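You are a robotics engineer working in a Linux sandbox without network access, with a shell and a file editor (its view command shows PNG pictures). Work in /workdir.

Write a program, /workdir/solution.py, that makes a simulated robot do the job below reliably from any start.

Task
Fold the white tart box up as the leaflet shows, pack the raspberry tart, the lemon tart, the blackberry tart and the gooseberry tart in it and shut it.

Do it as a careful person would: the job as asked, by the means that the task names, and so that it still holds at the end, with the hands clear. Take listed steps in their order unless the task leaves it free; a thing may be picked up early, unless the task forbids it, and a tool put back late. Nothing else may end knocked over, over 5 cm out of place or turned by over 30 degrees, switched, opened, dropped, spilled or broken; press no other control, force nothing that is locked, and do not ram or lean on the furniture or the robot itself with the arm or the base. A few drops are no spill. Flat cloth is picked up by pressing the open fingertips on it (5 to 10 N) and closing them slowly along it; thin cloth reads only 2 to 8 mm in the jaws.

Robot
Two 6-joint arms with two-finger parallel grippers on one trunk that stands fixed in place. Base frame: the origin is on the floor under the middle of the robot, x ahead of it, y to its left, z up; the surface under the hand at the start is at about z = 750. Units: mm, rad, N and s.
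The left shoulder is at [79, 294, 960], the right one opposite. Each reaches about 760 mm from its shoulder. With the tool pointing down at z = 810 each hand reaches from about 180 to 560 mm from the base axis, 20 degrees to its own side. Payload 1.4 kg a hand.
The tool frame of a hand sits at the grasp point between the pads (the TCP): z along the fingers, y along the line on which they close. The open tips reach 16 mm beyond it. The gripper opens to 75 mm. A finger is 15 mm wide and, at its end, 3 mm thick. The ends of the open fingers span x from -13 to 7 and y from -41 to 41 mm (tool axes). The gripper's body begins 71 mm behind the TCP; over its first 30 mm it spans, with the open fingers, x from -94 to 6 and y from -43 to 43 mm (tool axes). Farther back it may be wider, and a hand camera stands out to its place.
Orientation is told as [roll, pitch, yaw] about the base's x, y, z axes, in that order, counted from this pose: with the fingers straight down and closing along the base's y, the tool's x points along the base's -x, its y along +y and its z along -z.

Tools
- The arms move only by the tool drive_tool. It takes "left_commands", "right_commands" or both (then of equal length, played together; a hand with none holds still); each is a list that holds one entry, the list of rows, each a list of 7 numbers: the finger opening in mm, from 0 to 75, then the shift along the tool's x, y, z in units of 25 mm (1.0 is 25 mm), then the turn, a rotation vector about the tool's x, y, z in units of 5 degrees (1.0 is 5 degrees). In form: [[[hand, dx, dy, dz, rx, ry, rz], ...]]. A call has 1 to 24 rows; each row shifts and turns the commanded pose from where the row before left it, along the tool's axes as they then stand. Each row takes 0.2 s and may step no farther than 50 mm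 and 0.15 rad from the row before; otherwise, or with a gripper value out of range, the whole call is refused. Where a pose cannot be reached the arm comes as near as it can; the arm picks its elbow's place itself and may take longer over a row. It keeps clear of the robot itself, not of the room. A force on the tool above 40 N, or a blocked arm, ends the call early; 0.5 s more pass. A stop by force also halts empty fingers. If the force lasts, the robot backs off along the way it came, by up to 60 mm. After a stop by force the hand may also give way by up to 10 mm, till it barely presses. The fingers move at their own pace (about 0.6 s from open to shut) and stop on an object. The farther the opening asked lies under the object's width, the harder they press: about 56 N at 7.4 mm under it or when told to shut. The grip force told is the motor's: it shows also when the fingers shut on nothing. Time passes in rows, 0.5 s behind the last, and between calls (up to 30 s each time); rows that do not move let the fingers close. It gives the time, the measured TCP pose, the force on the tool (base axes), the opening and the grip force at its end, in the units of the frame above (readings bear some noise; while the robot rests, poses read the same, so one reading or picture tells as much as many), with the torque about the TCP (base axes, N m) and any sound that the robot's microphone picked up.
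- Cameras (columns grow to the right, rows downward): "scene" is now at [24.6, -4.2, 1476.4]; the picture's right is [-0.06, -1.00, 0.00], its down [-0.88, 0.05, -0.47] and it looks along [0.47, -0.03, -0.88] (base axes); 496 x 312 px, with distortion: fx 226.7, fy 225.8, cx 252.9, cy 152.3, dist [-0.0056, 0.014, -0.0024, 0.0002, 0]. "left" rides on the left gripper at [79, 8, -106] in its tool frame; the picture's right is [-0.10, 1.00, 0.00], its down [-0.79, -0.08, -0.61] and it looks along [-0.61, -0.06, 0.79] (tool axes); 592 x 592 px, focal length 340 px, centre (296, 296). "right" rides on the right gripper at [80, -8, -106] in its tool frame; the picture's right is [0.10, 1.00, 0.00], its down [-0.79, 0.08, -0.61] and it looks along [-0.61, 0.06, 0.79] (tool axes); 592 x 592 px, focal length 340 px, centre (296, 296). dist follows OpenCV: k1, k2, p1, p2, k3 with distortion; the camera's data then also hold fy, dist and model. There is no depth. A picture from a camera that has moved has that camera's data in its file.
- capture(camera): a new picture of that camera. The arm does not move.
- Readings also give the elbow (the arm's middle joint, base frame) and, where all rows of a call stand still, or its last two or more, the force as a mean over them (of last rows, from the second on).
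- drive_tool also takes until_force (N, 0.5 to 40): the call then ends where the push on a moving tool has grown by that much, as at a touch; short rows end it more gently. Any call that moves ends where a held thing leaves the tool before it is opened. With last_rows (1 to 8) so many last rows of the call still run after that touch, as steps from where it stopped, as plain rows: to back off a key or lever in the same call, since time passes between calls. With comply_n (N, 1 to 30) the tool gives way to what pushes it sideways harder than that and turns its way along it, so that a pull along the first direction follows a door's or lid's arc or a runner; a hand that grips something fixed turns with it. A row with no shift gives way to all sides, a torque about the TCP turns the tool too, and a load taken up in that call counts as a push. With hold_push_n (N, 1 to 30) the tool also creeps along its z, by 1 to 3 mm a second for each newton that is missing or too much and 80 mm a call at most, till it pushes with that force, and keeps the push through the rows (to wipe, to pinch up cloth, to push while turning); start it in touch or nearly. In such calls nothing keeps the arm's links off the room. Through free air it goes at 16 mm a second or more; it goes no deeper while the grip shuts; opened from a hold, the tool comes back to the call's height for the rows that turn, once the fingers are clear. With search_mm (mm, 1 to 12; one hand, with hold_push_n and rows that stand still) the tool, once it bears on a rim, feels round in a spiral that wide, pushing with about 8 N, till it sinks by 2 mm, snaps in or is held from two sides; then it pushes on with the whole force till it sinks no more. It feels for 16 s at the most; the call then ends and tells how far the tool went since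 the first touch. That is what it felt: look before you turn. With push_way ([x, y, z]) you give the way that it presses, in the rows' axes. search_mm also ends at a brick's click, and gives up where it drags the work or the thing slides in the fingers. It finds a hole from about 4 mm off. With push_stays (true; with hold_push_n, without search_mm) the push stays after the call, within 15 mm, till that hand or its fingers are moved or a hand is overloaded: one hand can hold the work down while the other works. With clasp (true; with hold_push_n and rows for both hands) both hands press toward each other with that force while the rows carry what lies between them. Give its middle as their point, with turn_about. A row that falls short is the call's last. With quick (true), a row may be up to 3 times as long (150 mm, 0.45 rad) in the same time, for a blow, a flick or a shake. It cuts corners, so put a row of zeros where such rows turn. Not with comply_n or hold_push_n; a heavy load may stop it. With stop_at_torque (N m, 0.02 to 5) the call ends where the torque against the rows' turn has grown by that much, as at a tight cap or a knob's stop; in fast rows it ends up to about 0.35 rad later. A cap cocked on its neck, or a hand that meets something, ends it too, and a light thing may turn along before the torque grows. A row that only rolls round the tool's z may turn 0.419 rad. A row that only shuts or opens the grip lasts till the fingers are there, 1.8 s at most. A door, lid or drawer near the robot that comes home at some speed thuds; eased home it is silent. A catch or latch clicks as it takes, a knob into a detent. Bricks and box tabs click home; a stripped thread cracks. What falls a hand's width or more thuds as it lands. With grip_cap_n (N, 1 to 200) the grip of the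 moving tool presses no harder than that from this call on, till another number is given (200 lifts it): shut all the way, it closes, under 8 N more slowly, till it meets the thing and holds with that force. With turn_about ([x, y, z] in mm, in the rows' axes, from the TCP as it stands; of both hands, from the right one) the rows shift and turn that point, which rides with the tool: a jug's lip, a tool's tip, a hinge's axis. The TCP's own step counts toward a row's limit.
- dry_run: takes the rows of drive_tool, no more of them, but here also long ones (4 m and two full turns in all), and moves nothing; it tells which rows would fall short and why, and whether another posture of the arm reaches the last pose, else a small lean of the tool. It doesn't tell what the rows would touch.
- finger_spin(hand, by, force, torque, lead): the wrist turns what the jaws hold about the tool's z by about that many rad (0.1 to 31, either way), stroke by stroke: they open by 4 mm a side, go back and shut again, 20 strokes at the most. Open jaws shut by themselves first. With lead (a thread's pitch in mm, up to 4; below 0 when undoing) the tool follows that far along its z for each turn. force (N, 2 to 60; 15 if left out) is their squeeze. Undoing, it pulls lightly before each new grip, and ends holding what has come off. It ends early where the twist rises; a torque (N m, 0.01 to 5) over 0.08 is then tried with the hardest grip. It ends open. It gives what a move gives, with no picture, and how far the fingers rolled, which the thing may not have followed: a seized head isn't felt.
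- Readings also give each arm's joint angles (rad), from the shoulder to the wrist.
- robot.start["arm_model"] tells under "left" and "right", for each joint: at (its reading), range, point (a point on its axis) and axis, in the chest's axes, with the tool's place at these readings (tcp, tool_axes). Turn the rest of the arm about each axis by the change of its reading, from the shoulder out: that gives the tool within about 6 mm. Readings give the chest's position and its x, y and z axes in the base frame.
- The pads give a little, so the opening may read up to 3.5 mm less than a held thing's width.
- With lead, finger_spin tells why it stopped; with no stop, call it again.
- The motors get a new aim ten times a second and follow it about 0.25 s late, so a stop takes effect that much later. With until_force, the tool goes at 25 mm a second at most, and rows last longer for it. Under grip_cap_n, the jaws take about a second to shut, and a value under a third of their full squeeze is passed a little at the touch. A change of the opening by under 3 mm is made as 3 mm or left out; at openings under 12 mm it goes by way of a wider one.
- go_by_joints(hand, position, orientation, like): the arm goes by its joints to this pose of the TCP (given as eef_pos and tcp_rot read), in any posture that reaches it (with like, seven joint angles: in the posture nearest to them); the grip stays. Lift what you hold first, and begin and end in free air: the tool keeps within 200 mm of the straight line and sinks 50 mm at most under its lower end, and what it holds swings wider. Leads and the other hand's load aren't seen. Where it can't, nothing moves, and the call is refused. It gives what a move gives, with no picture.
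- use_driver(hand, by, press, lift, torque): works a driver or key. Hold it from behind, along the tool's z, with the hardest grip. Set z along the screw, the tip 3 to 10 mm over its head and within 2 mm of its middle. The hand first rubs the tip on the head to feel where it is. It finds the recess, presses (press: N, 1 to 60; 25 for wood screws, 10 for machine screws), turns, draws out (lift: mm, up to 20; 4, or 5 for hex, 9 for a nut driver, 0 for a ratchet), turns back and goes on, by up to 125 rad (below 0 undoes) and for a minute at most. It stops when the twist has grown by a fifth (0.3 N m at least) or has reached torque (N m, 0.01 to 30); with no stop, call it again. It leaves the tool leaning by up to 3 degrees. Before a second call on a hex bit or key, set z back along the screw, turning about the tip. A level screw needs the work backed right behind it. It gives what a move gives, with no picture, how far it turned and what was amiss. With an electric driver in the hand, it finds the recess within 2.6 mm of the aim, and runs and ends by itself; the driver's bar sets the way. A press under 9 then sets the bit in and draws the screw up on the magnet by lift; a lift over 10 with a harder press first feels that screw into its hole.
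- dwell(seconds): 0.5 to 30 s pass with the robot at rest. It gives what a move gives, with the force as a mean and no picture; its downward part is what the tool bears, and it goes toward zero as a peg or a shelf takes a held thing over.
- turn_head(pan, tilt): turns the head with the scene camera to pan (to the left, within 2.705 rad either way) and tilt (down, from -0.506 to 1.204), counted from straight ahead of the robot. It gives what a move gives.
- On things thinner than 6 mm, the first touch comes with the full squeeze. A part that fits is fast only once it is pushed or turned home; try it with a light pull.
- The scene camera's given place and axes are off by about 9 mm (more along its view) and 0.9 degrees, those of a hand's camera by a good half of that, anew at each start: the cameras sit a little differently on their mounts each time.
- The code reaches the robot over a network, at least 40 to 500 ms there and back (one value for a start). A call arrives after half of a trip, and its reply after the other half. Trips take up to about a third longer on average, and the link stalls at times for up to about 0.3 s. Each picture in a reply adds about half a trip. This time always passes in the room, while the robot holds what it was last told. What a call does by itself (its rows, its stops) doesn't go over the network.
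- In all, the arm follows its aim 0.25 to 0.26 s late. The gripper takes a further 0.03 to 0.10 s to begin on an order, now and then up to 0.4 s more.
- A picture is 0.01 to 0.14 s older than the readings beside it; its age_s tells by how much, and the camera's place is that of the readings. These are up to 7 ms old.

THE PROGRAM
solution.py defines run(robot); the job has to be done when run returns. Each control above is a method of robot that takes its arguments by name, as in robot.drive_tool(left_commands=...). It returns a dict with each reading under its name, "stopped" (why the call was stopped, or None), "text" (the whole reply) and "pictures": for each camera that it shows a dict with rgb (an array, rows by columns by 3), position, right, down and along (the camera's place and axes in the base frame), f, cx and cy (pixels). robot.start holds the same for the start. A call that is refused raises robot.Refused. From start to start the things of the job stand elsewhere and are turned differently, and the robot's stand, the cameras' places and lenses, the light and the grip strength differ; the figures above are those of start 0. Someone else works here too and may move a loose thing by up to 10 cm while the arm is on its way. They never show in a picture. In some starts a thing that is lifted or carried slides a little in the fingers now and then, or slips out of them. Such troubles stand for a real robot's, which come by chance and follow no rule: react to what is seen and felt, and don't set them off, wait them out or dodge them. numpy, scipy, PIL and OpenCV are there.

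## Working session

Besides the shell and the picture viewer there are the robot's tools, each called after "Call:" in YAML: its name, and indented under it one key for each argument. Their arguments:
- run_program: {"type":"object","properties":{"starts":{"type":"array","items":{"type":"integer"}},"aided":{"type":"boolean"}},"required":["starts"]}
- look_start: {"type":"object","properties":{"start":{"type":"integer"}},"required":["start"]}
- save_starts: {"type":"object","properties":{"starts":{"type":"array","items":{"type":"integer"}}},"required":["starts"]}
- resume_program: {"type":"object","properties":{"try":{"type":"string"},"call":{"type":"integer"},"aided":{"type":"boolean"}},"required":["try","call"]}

Start 0 reads:
t: 0.0
left_eef_pos: [338.1, 204.7, 964.0]
left_tcp_rot: [-0.005, -0.005, -0.009]
left_contact_force: [-0.7, -0.1, 0.7]
left_ft_torque: [0.0, -0.02, 0.02]
left_width: 74.9
left_gripper_force: 0.0
left_joint angles: [0.286, 0.239, 0.0, 1.62, 1.276, 1.567, 0.278]
left_elbow: [139.1, 277.0, 1216.0]
right_eef_pos: [323.6, -88.7, 963.8]
right_tcp_rot: [-0.001, -0.009, 0.007]
right_contact_force: [-0.2, -0.3, 0.3]
right_ft_torque: [0.02, -0.01, 0.01]
right_width: 74.9
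right_gripper_force: 0.0
right_joint angles: [0.606, 0.387, 0.0, 1.422, 1.325, 1.578, 0.599]
right_elbow: [157.8, -231.9, 1204.1]
chest position: [0.1, -0.1, 960.0]
chest axes: [[1.0, -0.0004, 0.0], [0.0004, 1.0, 0.0], [0.0, 0.0, 1.0]]
head pan, tilt: [-0.059, 1.077]
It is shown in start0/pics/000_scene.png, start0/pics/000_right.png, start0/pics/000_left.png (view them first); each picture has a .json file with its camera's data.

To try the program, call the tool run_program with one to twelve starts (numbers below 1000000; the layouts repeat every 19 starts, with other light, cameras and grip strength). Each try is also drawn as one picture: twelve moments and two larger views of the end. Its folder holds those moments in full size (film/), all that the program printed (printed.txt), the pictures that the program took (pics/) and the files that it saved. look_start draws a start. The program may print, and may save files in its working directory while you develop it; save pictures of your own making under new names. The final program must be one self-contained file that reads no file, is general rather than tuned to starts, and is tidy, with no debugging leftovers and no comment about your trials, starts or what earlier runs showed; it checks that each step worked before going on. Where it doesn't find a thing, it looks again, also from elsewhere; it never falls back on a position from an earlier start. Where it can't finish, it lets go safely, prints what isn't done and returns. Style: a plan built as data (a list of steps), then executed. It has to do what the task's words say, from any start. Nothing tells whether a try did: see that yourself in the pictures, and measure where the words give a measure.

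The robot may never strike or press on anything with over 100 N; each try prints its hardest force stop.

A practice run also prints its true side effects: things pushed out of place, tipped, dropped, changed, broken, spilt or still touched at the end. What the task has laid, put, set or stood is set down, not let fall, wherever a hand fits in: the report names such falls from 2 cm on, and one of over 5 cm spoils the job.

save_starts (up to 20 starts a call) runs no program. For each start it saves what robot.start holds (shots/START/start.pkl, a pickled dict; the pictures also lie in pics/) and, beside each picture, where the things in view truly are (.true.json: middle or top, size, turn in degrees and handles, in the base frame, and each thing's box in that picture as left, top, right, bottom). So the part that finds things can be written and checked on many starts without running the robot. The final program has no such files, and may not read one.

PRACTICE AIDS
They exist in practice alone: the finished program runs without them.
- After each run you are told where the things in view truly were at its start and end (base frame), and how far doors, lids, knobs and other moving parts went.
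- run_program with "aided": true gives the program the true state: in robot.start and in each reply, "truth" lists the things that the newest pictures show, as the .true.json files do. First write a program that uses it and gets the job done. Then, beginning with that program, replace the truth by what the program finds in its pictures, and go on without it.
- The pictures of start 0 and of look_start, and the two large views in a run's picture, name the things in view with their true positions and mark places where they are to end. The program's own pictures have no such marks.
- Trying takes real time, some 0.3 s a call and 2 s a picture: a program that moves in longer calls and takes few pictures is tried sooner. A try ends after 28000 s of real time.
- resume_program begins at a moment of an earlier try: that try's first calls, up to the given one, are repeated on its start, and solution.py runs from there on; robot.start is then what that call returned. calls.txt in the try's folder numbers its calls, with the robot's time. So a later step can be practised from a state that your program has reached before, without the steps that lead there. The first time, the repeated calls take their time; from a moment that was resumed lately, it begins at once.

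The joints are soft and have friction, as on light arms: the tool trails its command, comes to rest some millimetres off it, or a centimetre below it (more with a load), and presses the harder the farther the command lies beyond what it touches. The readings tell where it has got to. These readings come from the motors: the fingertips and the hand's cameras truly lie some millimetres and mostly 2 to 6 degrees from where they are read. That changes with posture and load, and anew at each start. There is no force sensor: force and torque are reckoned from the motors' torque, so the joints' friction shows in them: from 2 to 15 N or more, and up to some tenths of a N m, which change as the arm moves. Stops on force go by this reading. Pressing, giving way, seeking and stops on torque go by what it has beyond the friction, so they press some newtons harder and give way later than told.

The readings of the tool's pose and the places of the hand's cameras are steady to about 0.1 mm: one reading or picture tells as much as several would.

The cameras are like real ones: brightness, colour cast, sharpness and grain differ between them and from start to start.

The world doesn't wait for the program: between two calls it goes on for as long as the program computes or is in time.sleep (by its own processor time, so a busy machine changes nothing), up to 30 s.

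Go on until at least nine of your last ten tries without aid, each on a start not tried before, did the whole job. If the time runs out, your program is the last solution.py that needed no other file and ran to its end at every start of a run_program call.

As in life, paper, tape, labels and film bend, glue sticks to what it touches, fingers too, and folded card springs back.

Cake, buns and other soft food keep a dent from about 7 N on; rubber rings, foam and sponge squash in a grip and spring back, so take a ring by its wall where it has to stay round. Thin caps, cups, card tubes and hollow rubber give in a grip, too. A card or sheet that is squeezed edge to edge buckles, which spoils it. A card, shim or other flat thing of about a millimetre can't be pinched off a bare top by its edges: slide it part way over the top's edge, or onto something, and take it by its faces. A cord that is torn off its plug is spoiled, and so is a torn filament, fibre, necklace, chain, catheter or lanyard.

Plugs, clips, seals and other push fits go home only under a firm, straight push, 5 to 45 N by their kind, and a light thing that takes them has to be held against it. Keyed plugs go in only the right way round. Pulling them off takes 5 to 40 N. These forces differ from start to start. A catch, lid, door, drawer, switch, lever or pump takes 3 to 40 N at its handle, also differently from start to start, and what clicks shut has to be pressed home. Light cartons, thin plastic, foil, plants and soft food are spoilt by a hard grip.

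```bash
cd /workdir; ls -laR . | head -60; cat start0/pics/*.json; nproc; free -g; python3 -c "import cv2, scipy, numpy; print(cv2.__version__, scipy.__version__, numpy.__version__)"
```

```text
.:
total 16
drwxr-xr-x  4 agent agent 4096 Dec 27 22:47 .
drwxr-xr-x 22 root  root  4096 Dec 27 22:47 ..
drwxr-xr-x  2 agent agent 4096 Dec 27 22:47 pics
drwxr-xr-x  3 agent agent 4096 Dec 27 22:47 start0

./pics:
total 8
drwxr-xr-x 2 agent agent 4096 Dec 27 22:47 .
drwxr-xr-x 4 agent agent 4096 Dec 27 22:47 ..

./start0:
total 12
drwxr-xr-x 3 agent agent 4096 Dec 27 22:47 .
drwxr-xr-x 4 agent agent 4096 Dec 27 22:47 ..
drwxr-xr-x 2 agent agent 4096 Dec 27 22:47 pics

./start0/pics:
total 1308
drwxr-xr-x 2 agent agent   4096 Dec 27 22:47 .
drwxr-xr-x 3 agent agent   4096 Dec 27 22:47 ..
-rw-r--r-- 1 agent agent    197 Jan  1  1970 000_left.json
-rw-r--r-- 1 agent agent 557953 Jan  1  1970 000_left.png
-rw-r--r-- 1 agent agent    197 Jan  1  1970 000_right.json
-rw-r--r-- 1 agent agent 482139 Jan  1  1970 000_right.png
-rw-r--r-- 1 agent agent    272 Jan  1  1970 000_scene.json
-rw-r--r-- 1 agent agent 274281 Jan  1  1970 000_scene.png
{"position": [257.8, 214.9, 1069.5], "right": [0.1078, 0.9942, -0.0023], "down": [0.7829, -0.0834, 0.6165], "along": [0.6128, -0.0682, -0.7873], "f": 339.9, "cx": 296.0, "cy": 296.0, "age_s": 0.05}{"position": [242.5, -96.4, 1068.9], "right": [-0.1031, 0.9947, -0.0012], "down": [0.7811, 0.0816, 0.6191], "along": [0.6158, 0.0629, -0.7854], "f": 339.9, "cx": 296.0, "cy": 296.0, "age_s": 0.054}{"position": [24.6, -4.2, 1476.4], "right": [-0.0601, -0.9982, 0.0], "down": [-0.8789, 0.0529, -0.4742], "along": [0.4733, -0.0285, -0.8804], "f": 226.7, "cx": 252.9, "cy": 152.3, "fy": 225.8, "dist": [-0.0056, 0.014, -0.0024, 0.0002, 0], "model": "radial", "age_s":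 0.05}2
               total        used        free      shared  buff/cache   available
Mem:               3           0           3           0           0           3
Swap:              0           0           0
4.12.0 1.16.1 2.3.5
```

View /workdir/start0/pics/000_scene.png

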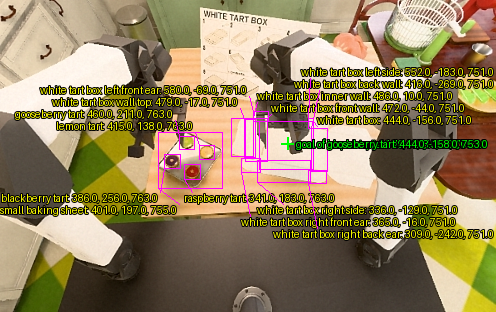

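View /workdir/start0/pics/000_right.png

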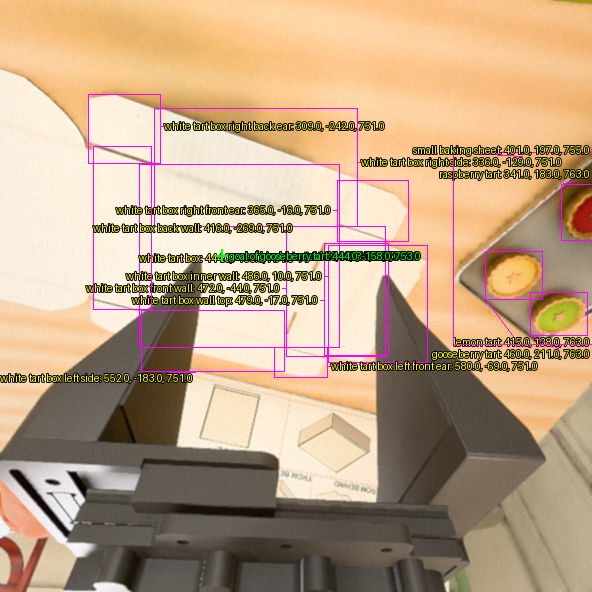

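View /workdir/start0/pics/000_left.png

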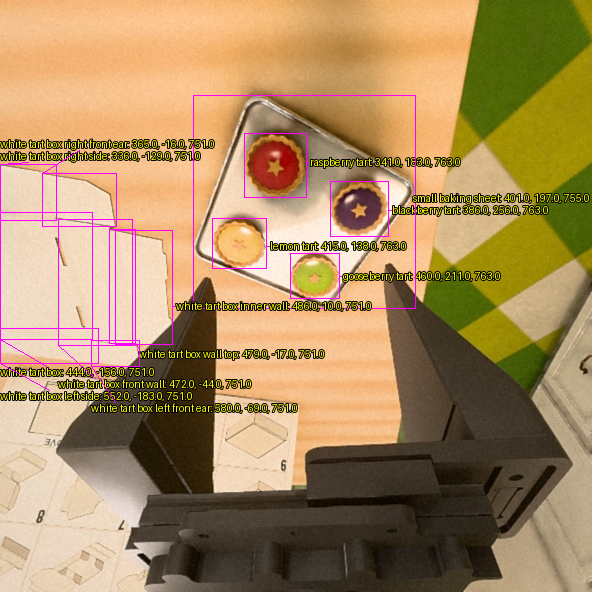

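Call:
save_starts:
  starts: [0,1,2,3,4,5,6,7,8,9,10,11,12,13,14,15,16,17,18]

```text
shots/0: start.pkl, pics/000_scene.true.json, pics/000_right.true.json, pics/000_left.true.json
shots/1: start.pkl, pics/000_scene.true.json, pics/000_right.true.json, pics/000_left.true.json
shots/2: start.pkl, pics/000_scene.true.json, pics/000_right.true.json, pics/000_left.true.json
shots/3: start.pkl, pics/000_scene.true.json, pics/000_right.true.json, pics/000_left.true.json
shots/4: start.pkl, pics/000_scene.true.json, pics/000_right.true.json, pics/000_left.true.json
shots/5: start.pkl, pics/000_scene.true.json, pics/000_right.true.json, pics/000_left.true.json
shots/6: start.pkl, pics/000_scene.true.json, pics/000_right.true.json, pics/000_left.true.json
shots/7: start.pkl, pics/000_scene.true.json, pics/000_right.true.json, pics/000_left.true.json
shots/8: start.pkl, pics/000_scene.true.json, pics/000_right.true.json, pics/000_left.true.json
shots/9: start.pkl, pics/000_scene.true.json, pics/000_right.true.json, pics/000_left.true.json
shots/10: start.pkl, pics/000_scene.true.json, pics/000_right.true.json, pics/000_left.true.json
shots/11: start.pkl, pics/000_scene.true.json, pics/000_right.true.json, pics/000_left.true.json
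shots/12: start.pkl, pics/000_scene.true.json, pics/000_right.true.json, pics/000_left.true.json
shots/13: start.pkl, pics/000_scene.true.json, pics/000_right.true.json, pics/000_left.true.json
shots/14: start.pkl, pics/000_scene.true.json, pics/000_right.true.json, pics/000_left.true.json
shots/15: start.pkl, pics/000_scene.true.json, pics/000_right.true.json, pics/000_left.true.json
shots/16: start.pkl, pics/000_scene.true.json, pics/000_right.true.json, pics/000_left.true.json
shots/17: start.pkl, pics/000_scene.true.json, pics/000_right.true.json, pics/000_left.true.json
shots/18: start.pkl, pics/000_scene.true.json, pics/000_right.true.json, pics/000_left.true.json
```

```bash
cd /workdir; ls shots/0 shots/0/pics; cat shots/0/pics/000_scene.true.json; python3 -c "
import pickle
d=pickle.load(open('shots/0/start.pkl','rb'))
for k,v in d.items():
    if k=='pictures':
        for c,p in v.items(): print(c,{a:(b if a!='rgb' else b.shape) for a,b in p.items()})
    else: print(k,':',v)
"
```

```text
shots/0:
pics
start.pkl

shots/0/pics:
000_left.json
000_left.png
000_left.true.json
000_right.json
000_right.png
000_right.true.json
000_scene.json
000_scene.png
000_scene.true.json
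{"time_s": 0.0, "things": [{"name": "white tart box", "centre": [444.0, -156.0, 751.0], "size": [173.0, 183.0, 3.0], "yaw": 166.0, "tilt": 0, "foot_top_z": [750.0, 753.0], "box": [259, 121, 313, 169]}, {"name": "raspberry tart", "centre": [341.0, 183.0, 763.0], "size": [53.0, 53.0, 19.0], "yaw": -32.0, "tilt": 0, "foot_top_z": [754.0, 773.0], "box": [184, 164, 200, 179]}, {"name": "white tart box inside", "top": [444.0, -158.0, 753.0], "size": [146.0, 146.0], "yaw": 166.0}, {"name": "lemon tart", "centre": [415.0, 138.0, 763.0], "size": [53.0, 53.0, 19.0], "yaw": -32.0, "tilt": 0, "foot_top_z": [754.0, 773.0], "box": [199, 145, 214, 159]}, {"name": "blackberry tart", "centre": [386.0, 256.0, 763.0], "size": [53.0, 53.0, 19.0], "yaw": -32.0, "tilt": 0, "foot_top_z": [754.0, 773.0], "box": [164, 154, 180, 168]}, {"name": "gooseberry tart", "centre": [460.0, 211.0, 763.0], "size": [53.0, 53.0, 19.0], "yaw": -32.0, "tilt": 0, "foot_top_z": [754.0, 773.0], "box": [179, 136, 194, 149]}, {"name": "white tart box right side", "centre": [336.0, -129.0, 751.0], "moves": "turns", "axis": [0.24, 0.97, 0.0], "pivot": [360.0, -135.0, 751.0], "now": 0.0, "shut_open": [90.0, 0.0], "box": [257, 160, 310, 182]}, {"name": "small baking sheet", "centre": [401.0, 197.0, 755.0], "size": [170.0, 170.0, 10.0], "yaw": -32.0, "tilt": 0, "foot_top_z": [750.0, 760.0], "box": [158, 132, 222, 188]}, {"name": "white tart box right front ear", "centre": [365.0, -16.0, 751.0], "handles": [[375.0, 6.0, 751.0]], "moves": "turns", "axis": [0.97, -0.24, 0.0], "pivot": [357.0, -44.0, 751.0], "now": -0.0, "shut_open": [90.0, 0.0], "box": [241, 158, 260, 172]}, {"name": "white tart box right back ear", "centre": [309.0, -242.0, 751.0], "handles": [[308.0, -263.0, 751.0]], "moves": "turns", "axis": [-0.97, 0.24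, 0.0], "pivot": [314.0, -215.0, 751.0], "now": 0.0, "shut_open": [90.0, 0.0], "box": [308, 170, 326, 183]}, {"name": "white tart box front wall", "centre": [472.0, -44.0, 751.0], "moves": "turns", "axis": [0.97, -0.24, 0.0], "pivot": [467.0, -68.0, 751.0], "now": -0.0, "shut_open": [90.0, 0.0], "box": [245, 118, 267, 161]}, {"name": "white tart box wall top", "centre": [479.0, -17.0, 751.0], "moves": "turns", "axis": [0.97, -0.24, 0.0], "pivot": [478.0, -20.0, 751.0], "now": -0.0, "shut_open": [90.0, 0.0], "box": [244, 119, 255, 157]}, {"name": "white tart box inner wall", "centre": [486.0, 10.0, 751.0], "handles": [[490.0, 26.0, 751.0]], "moves": "turns", "axis": [0.97, -0.24, 0.0], "pivot": [480.0, -13.0, 751.0], "now": 0.0, "shut_open": [90.0, 0.0], "box": [231, 118, 253, 156]}, {"name": "white tart box back wall", "centre": [416.0, -269.0, 751.0], "moves": "turns", "axis": [-0.97, 0.24, 0.0], "pivot": [422.0, -245.0, 751.0], "now": -0.0, "shut_open": [90.0, 0.0], "box": [311, 128, 327, 171]}, {"name": "white tart box left side", "centre": [552.0, -183.0, 751.0], "moves": "turns", "axis": [-0.24, -0.97, 0.0], "pivot": [528.0, -177.0, 751.0], "now": 0.0, "shut_open": [90.0, 0.0], "box": [308, 118, 313, 128]}, {"name": "white tart box left front ear", "centre": [580.0, -69.0, 751.0], "handles": [[576.0, -45.0, 751.0]], "moves": "turns", "axis": [0.97, -0.24, 0.0], "pivot": [574.0, -98.0, 751.0], "now": -0.0, "shut_open": [90.0, 0.0], "box": [253, 111, 268, 121]}]}stopped : None
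text : t: 0.0
left_eef_pos: [338.1, 204.7, 964.0]
left_tcp_rot: [-0.005, -0.005, -0.009]
left_contact_force: [-0.7, -0.1, 0.7]
left_ft_torque: [0.0, -0.02, 0.02]
left_width: 74.9
left_gripper_force: 0.0
left_joint angles: [0.286, 0.239, 0.0, 1.62, 1.276, 1.567, 0.278]
left_elbow: [139.1, 277.0, 1216.0]
right_eef_pos: [323.6, -88.7, 963.8]
right_tcp_rot: [-0.001, -0.009, 0.007]
right_contact_force: [-0.2, -0.3, 0.3]
right_ft_torque: [0.02, -0.01, 0.01]
right_width: 74.9
right_gripper_force: 0.0
right_joint angles: [0.606, 0.387, 0.0, 1.422, 1.325, 1.578, 0.599]
right_elbow: [157.8, -231.9, 1204.1]
chest position: [0.1, -0.1, 960.0]
chest axes: [[1.0, -0.0004, 0.0], [0.0004, 1.0, 0.0], [0.0, 0.0, 1.0]]
head pan, tilt: [-0.059, 1.077]
t : 0.0
left_eef_pos : [338.1, 204.7, 964.0]
left_tcp_rot : [-0.005, -0.005, -0.009]
left_contact_force : [-0.7, -0.1, 0.7]
left_ft_torque : [0.0, -0.02, 0.02]
left_width : 74.9
left_gripper_force : 0.0
left_joint angles : [0.286, 0.239, 0.0, 1.62, 1.276, 1.567, 0.278]
left_elbow : [139.1, 277.0, 1216.0]
right_eef_pos : [323.6, -88.7, 963.8]
right_tcp_rot : [-0.001, -0.009, 0.007]
right_contact_force : [-0.2, -0.3, 0.3]
right_ft_torque : [0.02, -0.01, 0.01]
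right_width : 74.9
right_gripper_force : 0.0
right_joint angles : [0.606, 0.387, 0.0, 1.422, 1.325, 1.578, 0.599]
right_elbow : [157.8, -231.9, 1204.1]
chest position : [0.1, -0.1, 960.0]
chest axes : [[1.0, -0.0004, 0.0], [0.0004, 1.0, 0.0], [0.0, 0.0, 1.0]]
head pan, tilt : [-0.059, 1.077]
scene {'position': array([  24.6,   -4.2, 1476.4]), 'right': array([-0.0601, -0.9982,  0.    ]), 'down': array([-0.8789,  0.0529, -0.4742]), 'along': array([ 0.4733, -0.0285, -0.8804]), 'f': 226.7, 'cx': 252.9, 'cy': 152.3, 'fy': 225.8, 'dist': array([-0.0056,  0.014 , -0.0024,  0.0002,  0.    ]), 'model': 'radial', 'age_s': 0.05, 'rgb': (312, 496, 3)}
right {'position': array([ 242.5,  -96.4, 1068.9]), 'right': array([-0.1031,  0.9947, -0.0012]), 'down': array([0.7811, 0.0816, 0.6191]), 'along': array([ 0.6158,  0.0629, -0.7854]), 'f': 339.9, 'cx': 296.0, 'cy': 296.0, 'age_s': 0.054, 'rgb': (592, 592, 3)}
left {'position': array([ 257.8,  214.9, 1069.5]), 'right': array([ 0.1078,  0.9942, -0.0023]), 'down': array([ 0.7829, -0.0834,  0.6165]), 'along': array([ 0.6128, -0.0682, -0.7873]), 'f': 339.9, 'cx': 296.0, 'cy': 296.0, 'age_s': 0.05, 'rgb': (592, 592, 3)}
arm_model : {'left': {'at': [0.28676, 0.23981, 0.0, 1.61949, 1.27618, 1.56783, 0.27838], 'range': [[-2.58309, 3.01942], [-1.53589, 2.05949], [0.0, 0.0], [0.03491, 3.05433], [-1.53589, 1.53589], [0.03491, 3.10669], [-2.05949, 2.05949]], 'point': [[60.0, 300.0, -40.9], [79.2, 294.3, 0.0], [79.2, 294.3, 0.0], [139.3, 276.6, 256.5], [381.0, 205.3, 244.3], [419.3, 194.1, 170.5], [381.6, 205.1, 135.0]], 'axis': [[0.0, 0.0, -1.0], [0.2828, 0.9592, 0.0], [0.0, 0.0, 0.0], [0.2828, 0.9592, 0.0], [0.2828, 0.9592, 0.0], [0.9592, -0.2828, 0.0062], [-0.0051, 0.0046, 1.0]], 'slides': [False, False, False, False, False, False, False], 'tcp':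 [338.3, 204.8, 3.8], 'tool_axes': [[-1.0, 0.0084, -0.0052], [0.0084, 1.0, -0.0045], [0.0051, -0.0046, -1.0]]}, 'right': {'at': [0.6058, 0.38799, 0.0, 1.42244, 1.32523, 1.57743, 0.5983], 'range': [[-2.58309, 3.01942], [-1.53589, 2.05949], [0.0, 0.0], [0.03491, 3.05433], [-1.53589, 1.53589], [0.03491, 3.10669], [-2.05949, 2.05949]], 'point': [[60.0, -300.0, -40.9], [76.4, -288.6, 0.0], [76.4, -288.6, 0.0], [158.5, -231.7, 244.4], [365.9, -88.1, 244.5], [398.7, -65.4, 170.7], [366.6, -87.9, 135.2]], 'axis': [[0.0, 0.0, 1.0], [-0.5694, 0.822, 0.0], [0.0, 0.0, 0.0], [-0.5694, 0.822, 0.0], [-0.5694, 0.822, 0.0], [-0.822, -0.5694, -0.006], [0.0087, -0.0021, -1.0]], 'slides': [False, False, False, False, False, False, False], 'tcp': [323.7, -88.5, 3.8], 'tool_axes': [[-0.9999, -0.0075, -0.0087], [-0.0075, 1.0, -0.0021], [0.0087, -0.0021, -1.0]]}}
```

```bash
cd /workdir; mkdir -p v; cat > mont.py <<'E'
import sys, cv2, numpy as np
def mont(files, out, cols, scale=1.0, labels=True):
    ims=[cv2.imread(f) if isinstance(f,str) else f for f in files]
    ims=[cv2.resize(i,None,fx=scale,fy=scale,interpolation=cv2.INTER_CUBIC if scale>1 else cv2.INTER_AREA) for i in ims]
    h=max(i.shape[0] for i in ims); w=max(i.shape[1] for i in ims)
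    rows=(len(ims)+cols-1)//cols
    M=np.zeros((rows*h,cols*w,3),np.uint8)
    for k,i in enumerate(ims):
        M[k//cols*h:k//cols*h+i.shape[0],k%cols*w:k%cols*w+i.shape[1]]=i
        if labels and isinstance(files[k],str):
            cv2.putText(M,files[k][-26:],(k%cols*w+3,k//cols*h+14),0,0.45,(255,0,255),1)
    cv2.imwrite(out,M)
if __name__=='__main__':
    mont(sys.argv[4:],sys.argv[1],int(sys.argv[2]),float(sys.argv[3]))
E
python3 mont.py v/a.png 4 1 $(for i in $(seq 0 18); do echo shots/$i/pics/000_scene.png; done)
python3 mont.py v/b.png 1 3 shots/0/pics/000_scene.png
python3 - <<'E'
import json,pickle
for i in range(19):
    d={}
    for c in ['scene','left','right']:
        for t in json.load(open(f'shots/{i}/pics/000_{c}.true.json'))['things']: d[t['name']]=t
    s=pickle.load(open(f'shots/{i}/start.pkl','rb'))
    b=d['white tart box']
    print(i,b['centre'],b['size'],b['yaw'],'sheet',d['small baking sheet']['centre'],d['small baking sheet']['yaw'],d['lemon tart']['size'] if 'lemon tart' in d else [ (k,v['size']) for k,v in d.items() if k.endswith('tart')], s['left_eef_pos'],s['right_eef_pos'],s['chest position'], [k for k in d if 'white' not in k])
E
```

```text
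0 [444.0, -156.0, 751.0] [173.0, 183.0, 3.0] 166.0 sheet [401.0, 197.0, 755.0] -32.0 [53.0, 53.0, 19.0] [338.1, 204.7, 964.0] [323.6, -88.7, 963.8] [0.1, -0.1, 960.0] ['raspberry tart', 'lemon tart', 'blackberry tart', 'gooseberry tart', 'small baking sheet']
1 [386.0, -235.0, 751.0] [173.0, 183.0, 3.0] -152.0 sheet [429.0, 101.0, 755.0] 65.0 [53.0, 53.0, 19.0] [275.2, 439.5, 961.2] [301.9, -142.2, 988.8] [-0.0, 0.1, 959.9] ['raspberry tart', 'lemon tart', 'blackberry tart', 'gooseberry tart', 'small baking sheet']
2 [430.0, -143.0, 751.0] [173.0, 183.0, 3.0] 162.0 sheet [433.0, 219.0, 755.0] 87.0 [53.0, 53.0, 19.0] [368.3, 204.7, 962.7] [318.1, -102.2, 963.1] [0.1, 0.1, 960.1] ['raspberry tart', 'lemon tart', 'blackberry tart', 'gooseberry tart', 'small baking sheet']
3 [463.0, -73.0, 751.0] [173.0, 183.0, 3.0] 161.0 sheet [381.0, 270.0, 755.0] -170.0 [53.0, 53.0, 19.0] [315.4, 239.7, 1019.0] [271.4, -25.1, 963.6] [0.0, 0.0, 960.0] ['raspberry tart', 'lemon tart', 'blackberry tart', 'gooseberry tart', 'small baking sheet']Traceback (most recent call last):
  File "<stdin>", line 8, in <module>
KeyError: 'small baking sheet'
```

View /workdir/v/a.png

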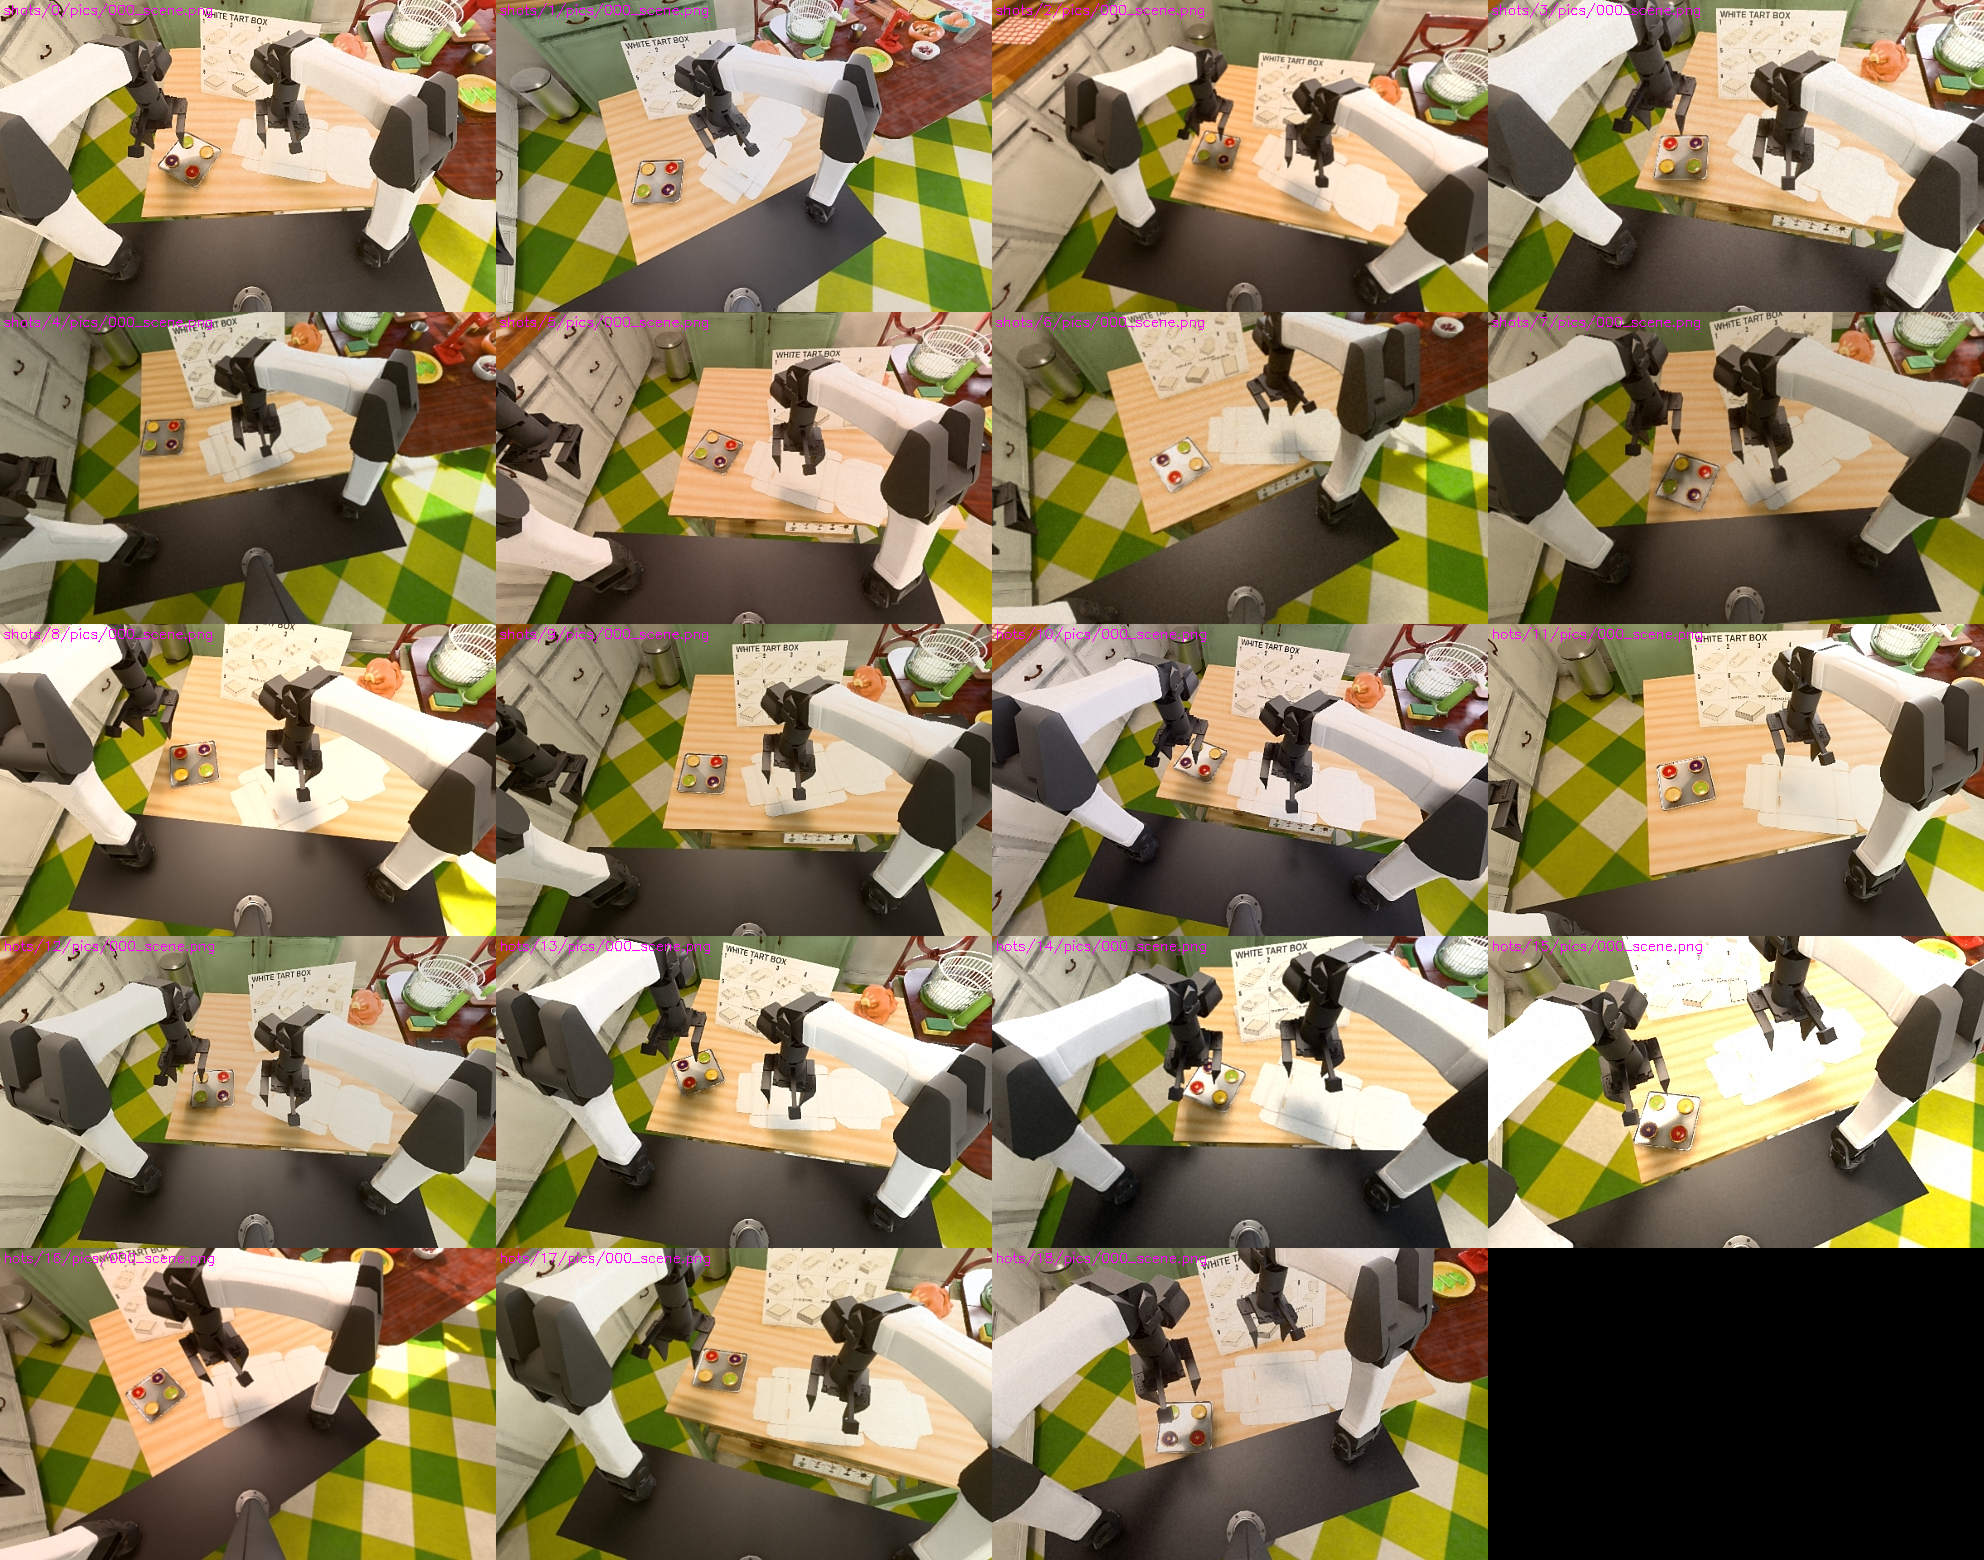

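View /workdir/v/b.png

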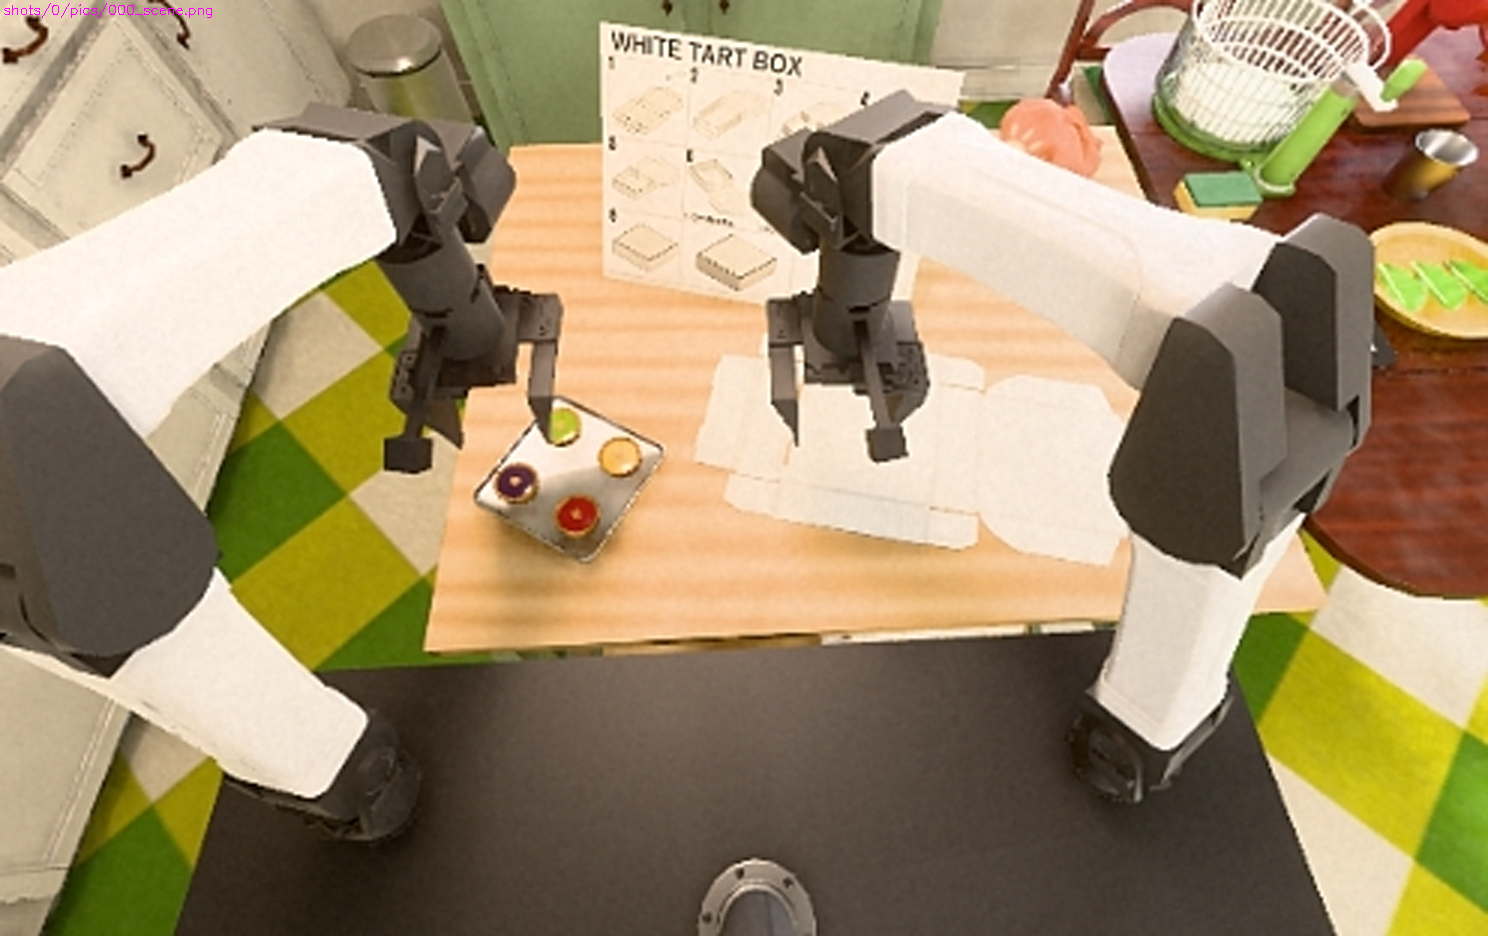

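```bash
cd /workdir; python3 - <<'E'
import json,pickle
allnames={}
for i in range(19):
    d={}
    for c in ['scene','left','right']:
        for t in json.load(open(f'shots/{i}/pics/000_{c}.true.json'))['things']: d[t['name']]=t
    s=pickle.load(open(f'shots/{i}/start.pkl','rb'))
    b=d['white tart box']
    sh=d.get('small baking sheet',{})
    print(i,b['centre'],b['size'],b['yaw'],'sheet',sh.get('centre'),sh.get('yaw'),[ v['centre'][:2] for k,v in d.items() if k.endswith('tart')], s['left_eef_pos'],s['right_eef_pos'],s['head pan, tilt'])
    for k in d: allnames.setdefault(k,(i,d[k]))
for k,v in allnames.items(): print(k,v[0], {a:b for a,b in v[1].items() if a not in('box','name')} if v[0] else '')
E
```

```text
0 [444.0, -156.0, 751.0] [173.0, 183.0, 3.0] 166.0 sheet [401.0, 197.0, 755.0] -32.0 [[341.0, 183.0], [415.0, 138.0], [386.0, 256.0], [460.0, 211.0]] [338.1, 204.7, 964.0] [323.6, -88.7, 963.8] [-0.059, 1.077]
1 [386.0, -235.0, 751.0] [173.0, 183.0, 3.0] -152.0 sheet [429.0, 101.0, 755.0] 65.0 [[450.0, 44.0], [486.0, 122.0], [372.0, 80.0], [408.0, 158.0]] [275.2, 439.5, 961.2] [301.9, -142.2, 988.8] [-0.473, 1.031]
2 [430.0, -143.0, 751.0] [173.0, 183.0, 3.0] 162.0 sheet [433.0, 219.0, 755.0] 87.0 [[474.0, 174.0], [478.0, 260.0], [388.0, 179.0], [392.0, 265.0]] [368.3, 204.7, 962.7] [318.1, -102.2, 963.1] [0.19, 1.042]
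3 [463.0, -73.0, 751.0] [173.0, 183.0, 3.0] 161.0 sheet [381.0, 270.0, 755.0] -170.0 [[415.0, 320.0], [331.0, 304.0], [431.0, 235.0], [346.0, 219.0]] [315.4, 239.7, 1019.0] [271.4, -25.1, 963.6] [0.171, 1.047]
4 [391.0, -58.0, 751.0] [173.0, 183.0, 3.0] -170.0 sheet None None [[521.0, 241.0], [533.0, 326.0], [436.0, 253.0], [447.0, 338.0]] [203.1, 515.5, 962.0] [270.2, -51.5, 962.5] [-0.188, 1.201]
5 [442.0, -164.0, 751.0] [173.0, 183.0, 3.0] 163.0 sheet None None [[537.0, 98.0], [571.0, 177.0], [458.0, 132.0], [492.0, 211.0]] [253.4, 466.3, 1011.7] [321.7, -94.4, 964.2] [0.031, 1.031]
6 [445.0, -288.0, 751.0] [173.0, 183.0, 3.0] 155.0 sheet None None [[396.0, 62.0], [414.0, -23.0], [480.0, 79.0], [498.0, -5.0]] [291.3, 409.5, 960.6] [348.6, -291.6, 963.8] [-0.44, 1.101]
7 [378.0, -173.0, 751.0] [173.0, 183.0, 3.0] -153.0 sheet [319.0, 159.0, 755.0] 66.0 [[341.0, 102.0], [376.0, 181.0], [262.0, 137.0], [297.0, 216.0]] [351.1, 184.9, 962.9] [266.7, -66.0, 997.8] [-0.077, 1.138]
8 [319.0, -92.0, 751.0] [173.0, 183.0, 3.0] -150.0 sheet [388.0, 260.0, 755.0] -164.0 [[418.0, 313.0], [335.0, 289.0], [442.0, 230.0], [359.0, 206.0]] [363.6, 314.5, 962.8] [267.3, -55.3, 962.9] [0.119, 1.122]
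9 [456.0, -169.0, 751.0] [173.0, 183.0, 3.0] -167.0 sheet [463.0, 177.0, 755.0] 88.0 [[505.0, 133.0], [508.0, 219.0], [419.0, 136.0], [422.0, 222.0]] [248.2, 471.7, 962.1] [321.1, -93.7, 964.1] [0.023, 1.044]
10 [380.0, -71.0, 751.0] [173.0, 183.0, 3.0] 178.0 sheet [435.0, 260.0, 755.0] -15.0 [[383.0, 230.0], [466.0, 207.0], [405.0, 313.0], [488.0, 291.0]] [312.2, 243.6, 962.3] [269.1, -52.9, 962.6] [0.154, 1.08]
11 [360.0, -307.0, 751.0] [173.0, 183.0, 3.0] 162.0 sheet None None [[509.0, 110.0], [423.0, 105.0], [513.0, 24.0], [427.0, 19.0]] [278.6, 431.1, 961.5] [352.3, -228.4, 963.0] [-0.206, 1.025]
12 [417.0, -142.0, 751.0] [173.0, 183.0, 3.0] 159.0 sheet [414.0, 197.0, 755.0] 96.0 [[462.0, 159.0], [452.0, 244.0], [376.0, 149.0], [367.0, 235.0]] [330.0, 217.6, 962.8] [269.0, -53.9, 962.8] [0.056, 1.091]
13 [407.0, -90.0, 751.0] [173.0, 183.0, 3.0] -174.0 sheet [449.0, 270.0, 755.0] -57.0 [[389.0, 283.0], [436.0, 210.0], [462.0, 329.0], [508.0, 256.0]] [349.2, 237.1, 995.1] [271.9, -37.0, 962.9] [0.147, 1.068]
14 [350.0, -206.0, 751.0] [173.0, 183.0, 3.0] 161.0 sheet [400.0, 123.0, 755.0] -114.0 [[378.0, 179.0], [343.0, 100.0], [456.0, 145.0], [422.0, 66.0]] [305.3, 135.4, 962.8] [308.4, -128.3, 999.8] [0.007, 1.121]
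15 [446.0, -288.0, 751.0] [173.0, 183.0, 3.0] -176.0 sheet [348.0, 75.0, 755.0] -29.0 [[290.0, 58.0], [365.0, 16.0], [331.0, 133.0], [406.0, 92.0]] [325.1, 83.6, 962.6] [308.2, -247.5, 1025.2] [-0.361, 1.098]
16 [296.0, -219.0, 751.0] [173.0, 183.0, 3.0] 164.0 sheet None None [[491.0, 167.0], [407.0, 148.0], [511.0, 84.0], [427.0, 64.0]] [256.9, 461.9, 963.1] [252.3, -103.7, 1022.6] [-0.557, 1.201]
17 [457.0, -79.0, 751.0] [173.0, 183.0, 3.0] -172.0 sheet [504.0, 261.0, 755.0] -175.0 [[543.0, 308.0], [458.0, 300.0], [551.0, 222.0], [465.0, 215.0]] [342.9, 280.5, 1000.5] [324.0, -87.2, 963.0] [0.272, 1.054]
18 [332.0, -243.0, 751.0] [173.0, 183.0, 3.0] 168.0 sheet [283.0, 97.0, 755.0] -16.0 [[230.0, 67.0], [313.0, 44.0], [253.0, 150.0], [336.0, 127.0]] [265.5, 65.2, 995.2] [372.1, -198.2, 963.0] [-0.316, 1.173]
white tart box 0 
raspberry tart 0 
white tart box inside 0 
lemon tart 0 
blackberry tart 0 
gooseberry tart 0 
white tart box right side 0 
small baking sheet 0 
white tart box right front ear 0 
white tart box right back ear 0 
white tart box front wall 0 
white tart box wall top 0 
white tart box inner wall 0 
white tart box back wall 0 
white tart box left side 0 
white tart box left front ear 0 
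white tart box right lid wing 2 {'centre': [264.0, -333.0, 751.0], 'handles': [[247.0, -339.0, 751.0]], 'moves': 'turns', 'axis': [0.3, 0.95, 0.0], 'pivot': [283.0, -335.0, 751.0], 'now': 0.0, 'shut_open': [90.0, 0.0]}
white tart box lid 3 {'centre': [388.0, -288.0, 751.0], 'moves': 'turns', 'axis': [-0.94, 0.33, 0.0], 'pivot': [417.0, -206.0, 751.0], 'now': 0.0, 'shut_open': [90.0, 0.0]}
white tart box left back ear 6 {'centre': [497.0, -440.0, 751.0], 'handles': [[479.0, -455.0, 751.0]], 'moves': 'turns', 'axis': [-0.91, 0.42, 0.0], 'pivot': [509.0, -415.0, 751.0], 'now': 0.0, 'shut_open': [90.0, 0.0]}
tart box leaflet 18 {'centre': [613.0, -284.0, 883.0], 'size': [420.0, 193.0, 265.0], 'yaw': -87.0, 'tilt': 0, 'foot_top_z': [750.0, 1015.0]}
```

```bash
cd /workdir; cat > lib0.py <<'E'
import numpy as np, cv2, pickle, json
from scipy.spatial.transform import Rotation as Rot
R0=np.diag([-1.0,1.0,-1.0])
def rpy2R(rpy): return Rot.from_euler('xyz',rpy).as_matrix()@R0
def R2rpy(R): return Rot.from_matrix(R@R0.T).as_euler('xyz')
def rv(v): return Rot.from_rotvec(v).as_matrix()
def pose(r,h): return np.array(r[h+'_eef_pos'],float), rpy2R(r[h+'_tcp_rot'])
def rows_to(p,R,p1,R1,w,n=None,vmax=35,amax=0.12):
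    d=np.linalg.norm(p1-p); v=Rot.from_matrix(R.T@R1).as_rotvec()
    if n is None: n=max(1,int(np.ceil(max(d/vmax,np.linalg.norm(v)/amax))))
    rows=[]; Rc=R.copy()
    for i in range(n):
        rows.append([float(w)]+list(Rc.T@(p1-p)/n/25)+list(v/n/np.radians(5)))
        Rc=Rc@rv(v/n)
    return [[float(x) for x in r] for r in rows]
E
cat lib0.py > solution.py; cat >> solution.py <<'E'
def show(r,h):
    print(h,'t',r['t'],r[h+'_eef_pos'],r[h+'_tcp_rot'],r[h+'_contact_force'],r[h+'_width'],r[h+'_joint angles'],r['stopped'],list(r.get('pictures',{}).keys()))
def run(robot):
    r=robot.start
    print([a for a in dir(robot) if not a.startswith('_')])
    def go(h,p1,rpy,w=75):
        nonlocal r
        p,R=pose(r,h)
        rows=rows_to(p,R,np.array(p1,float),rpy2R(rpy),w)
        for k in range(0,len(rows),24):
            r=robot.drive_tool(**{h+'_commands':[rows[k:k+24]]})
        print('want',p1,rpy); show(r,h)
    go('left',[250,420,1000],[0,0,0])
    print(r['text'])
    go('right',[250,-420,1050],[0,0,0])
    c=robot.capture(camera='scene'); print(c.keys()); print(c['text'])
    go('right',[380,-150,1020],[0,-0.35,0])
    robot.capture(camera='right')
    go('right',[480,-120,980],[0,-0.35,0])
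    robot.capture(camera='right')
    go('right',[480,-250,980],[0,-0.35,0])
    robot.capture(camera='right')
    go('right',[480,-250,900],[0,-0.35,0])
    robot.capture(camera='right')
    go('right',[480,-120,900],[0,-0.35,0])
    robot.capture(camera='right')
    go('right',[400,-150,950],[0,0.5,0])
    robot.capture(camera='right')
    go('right',[400,-330,950],[0,0.5,0])
    robot.capture(camera='right')
    go('right',[440,-50,880],[0,0.5,0])
    robot.capture(camera='right')
    for i in range(3):
        r=robot.drive_tool(right_commands=[[[75,0,0,0,0,0,0]]]); show(r,'right')
    for i in range(5):
        r=robot.drive_tool(right_commands=[[[75,0,0.04,0,0,0,0]]]); show(r,'right')
    d=robot.dry_run(right_commands=[[[75,0,0,-20,0,0,0]]]); print(d)
    pickle.dump(r.get('truth'),open('truth.pkl','wb'))
E
```

```text
(no output)
```

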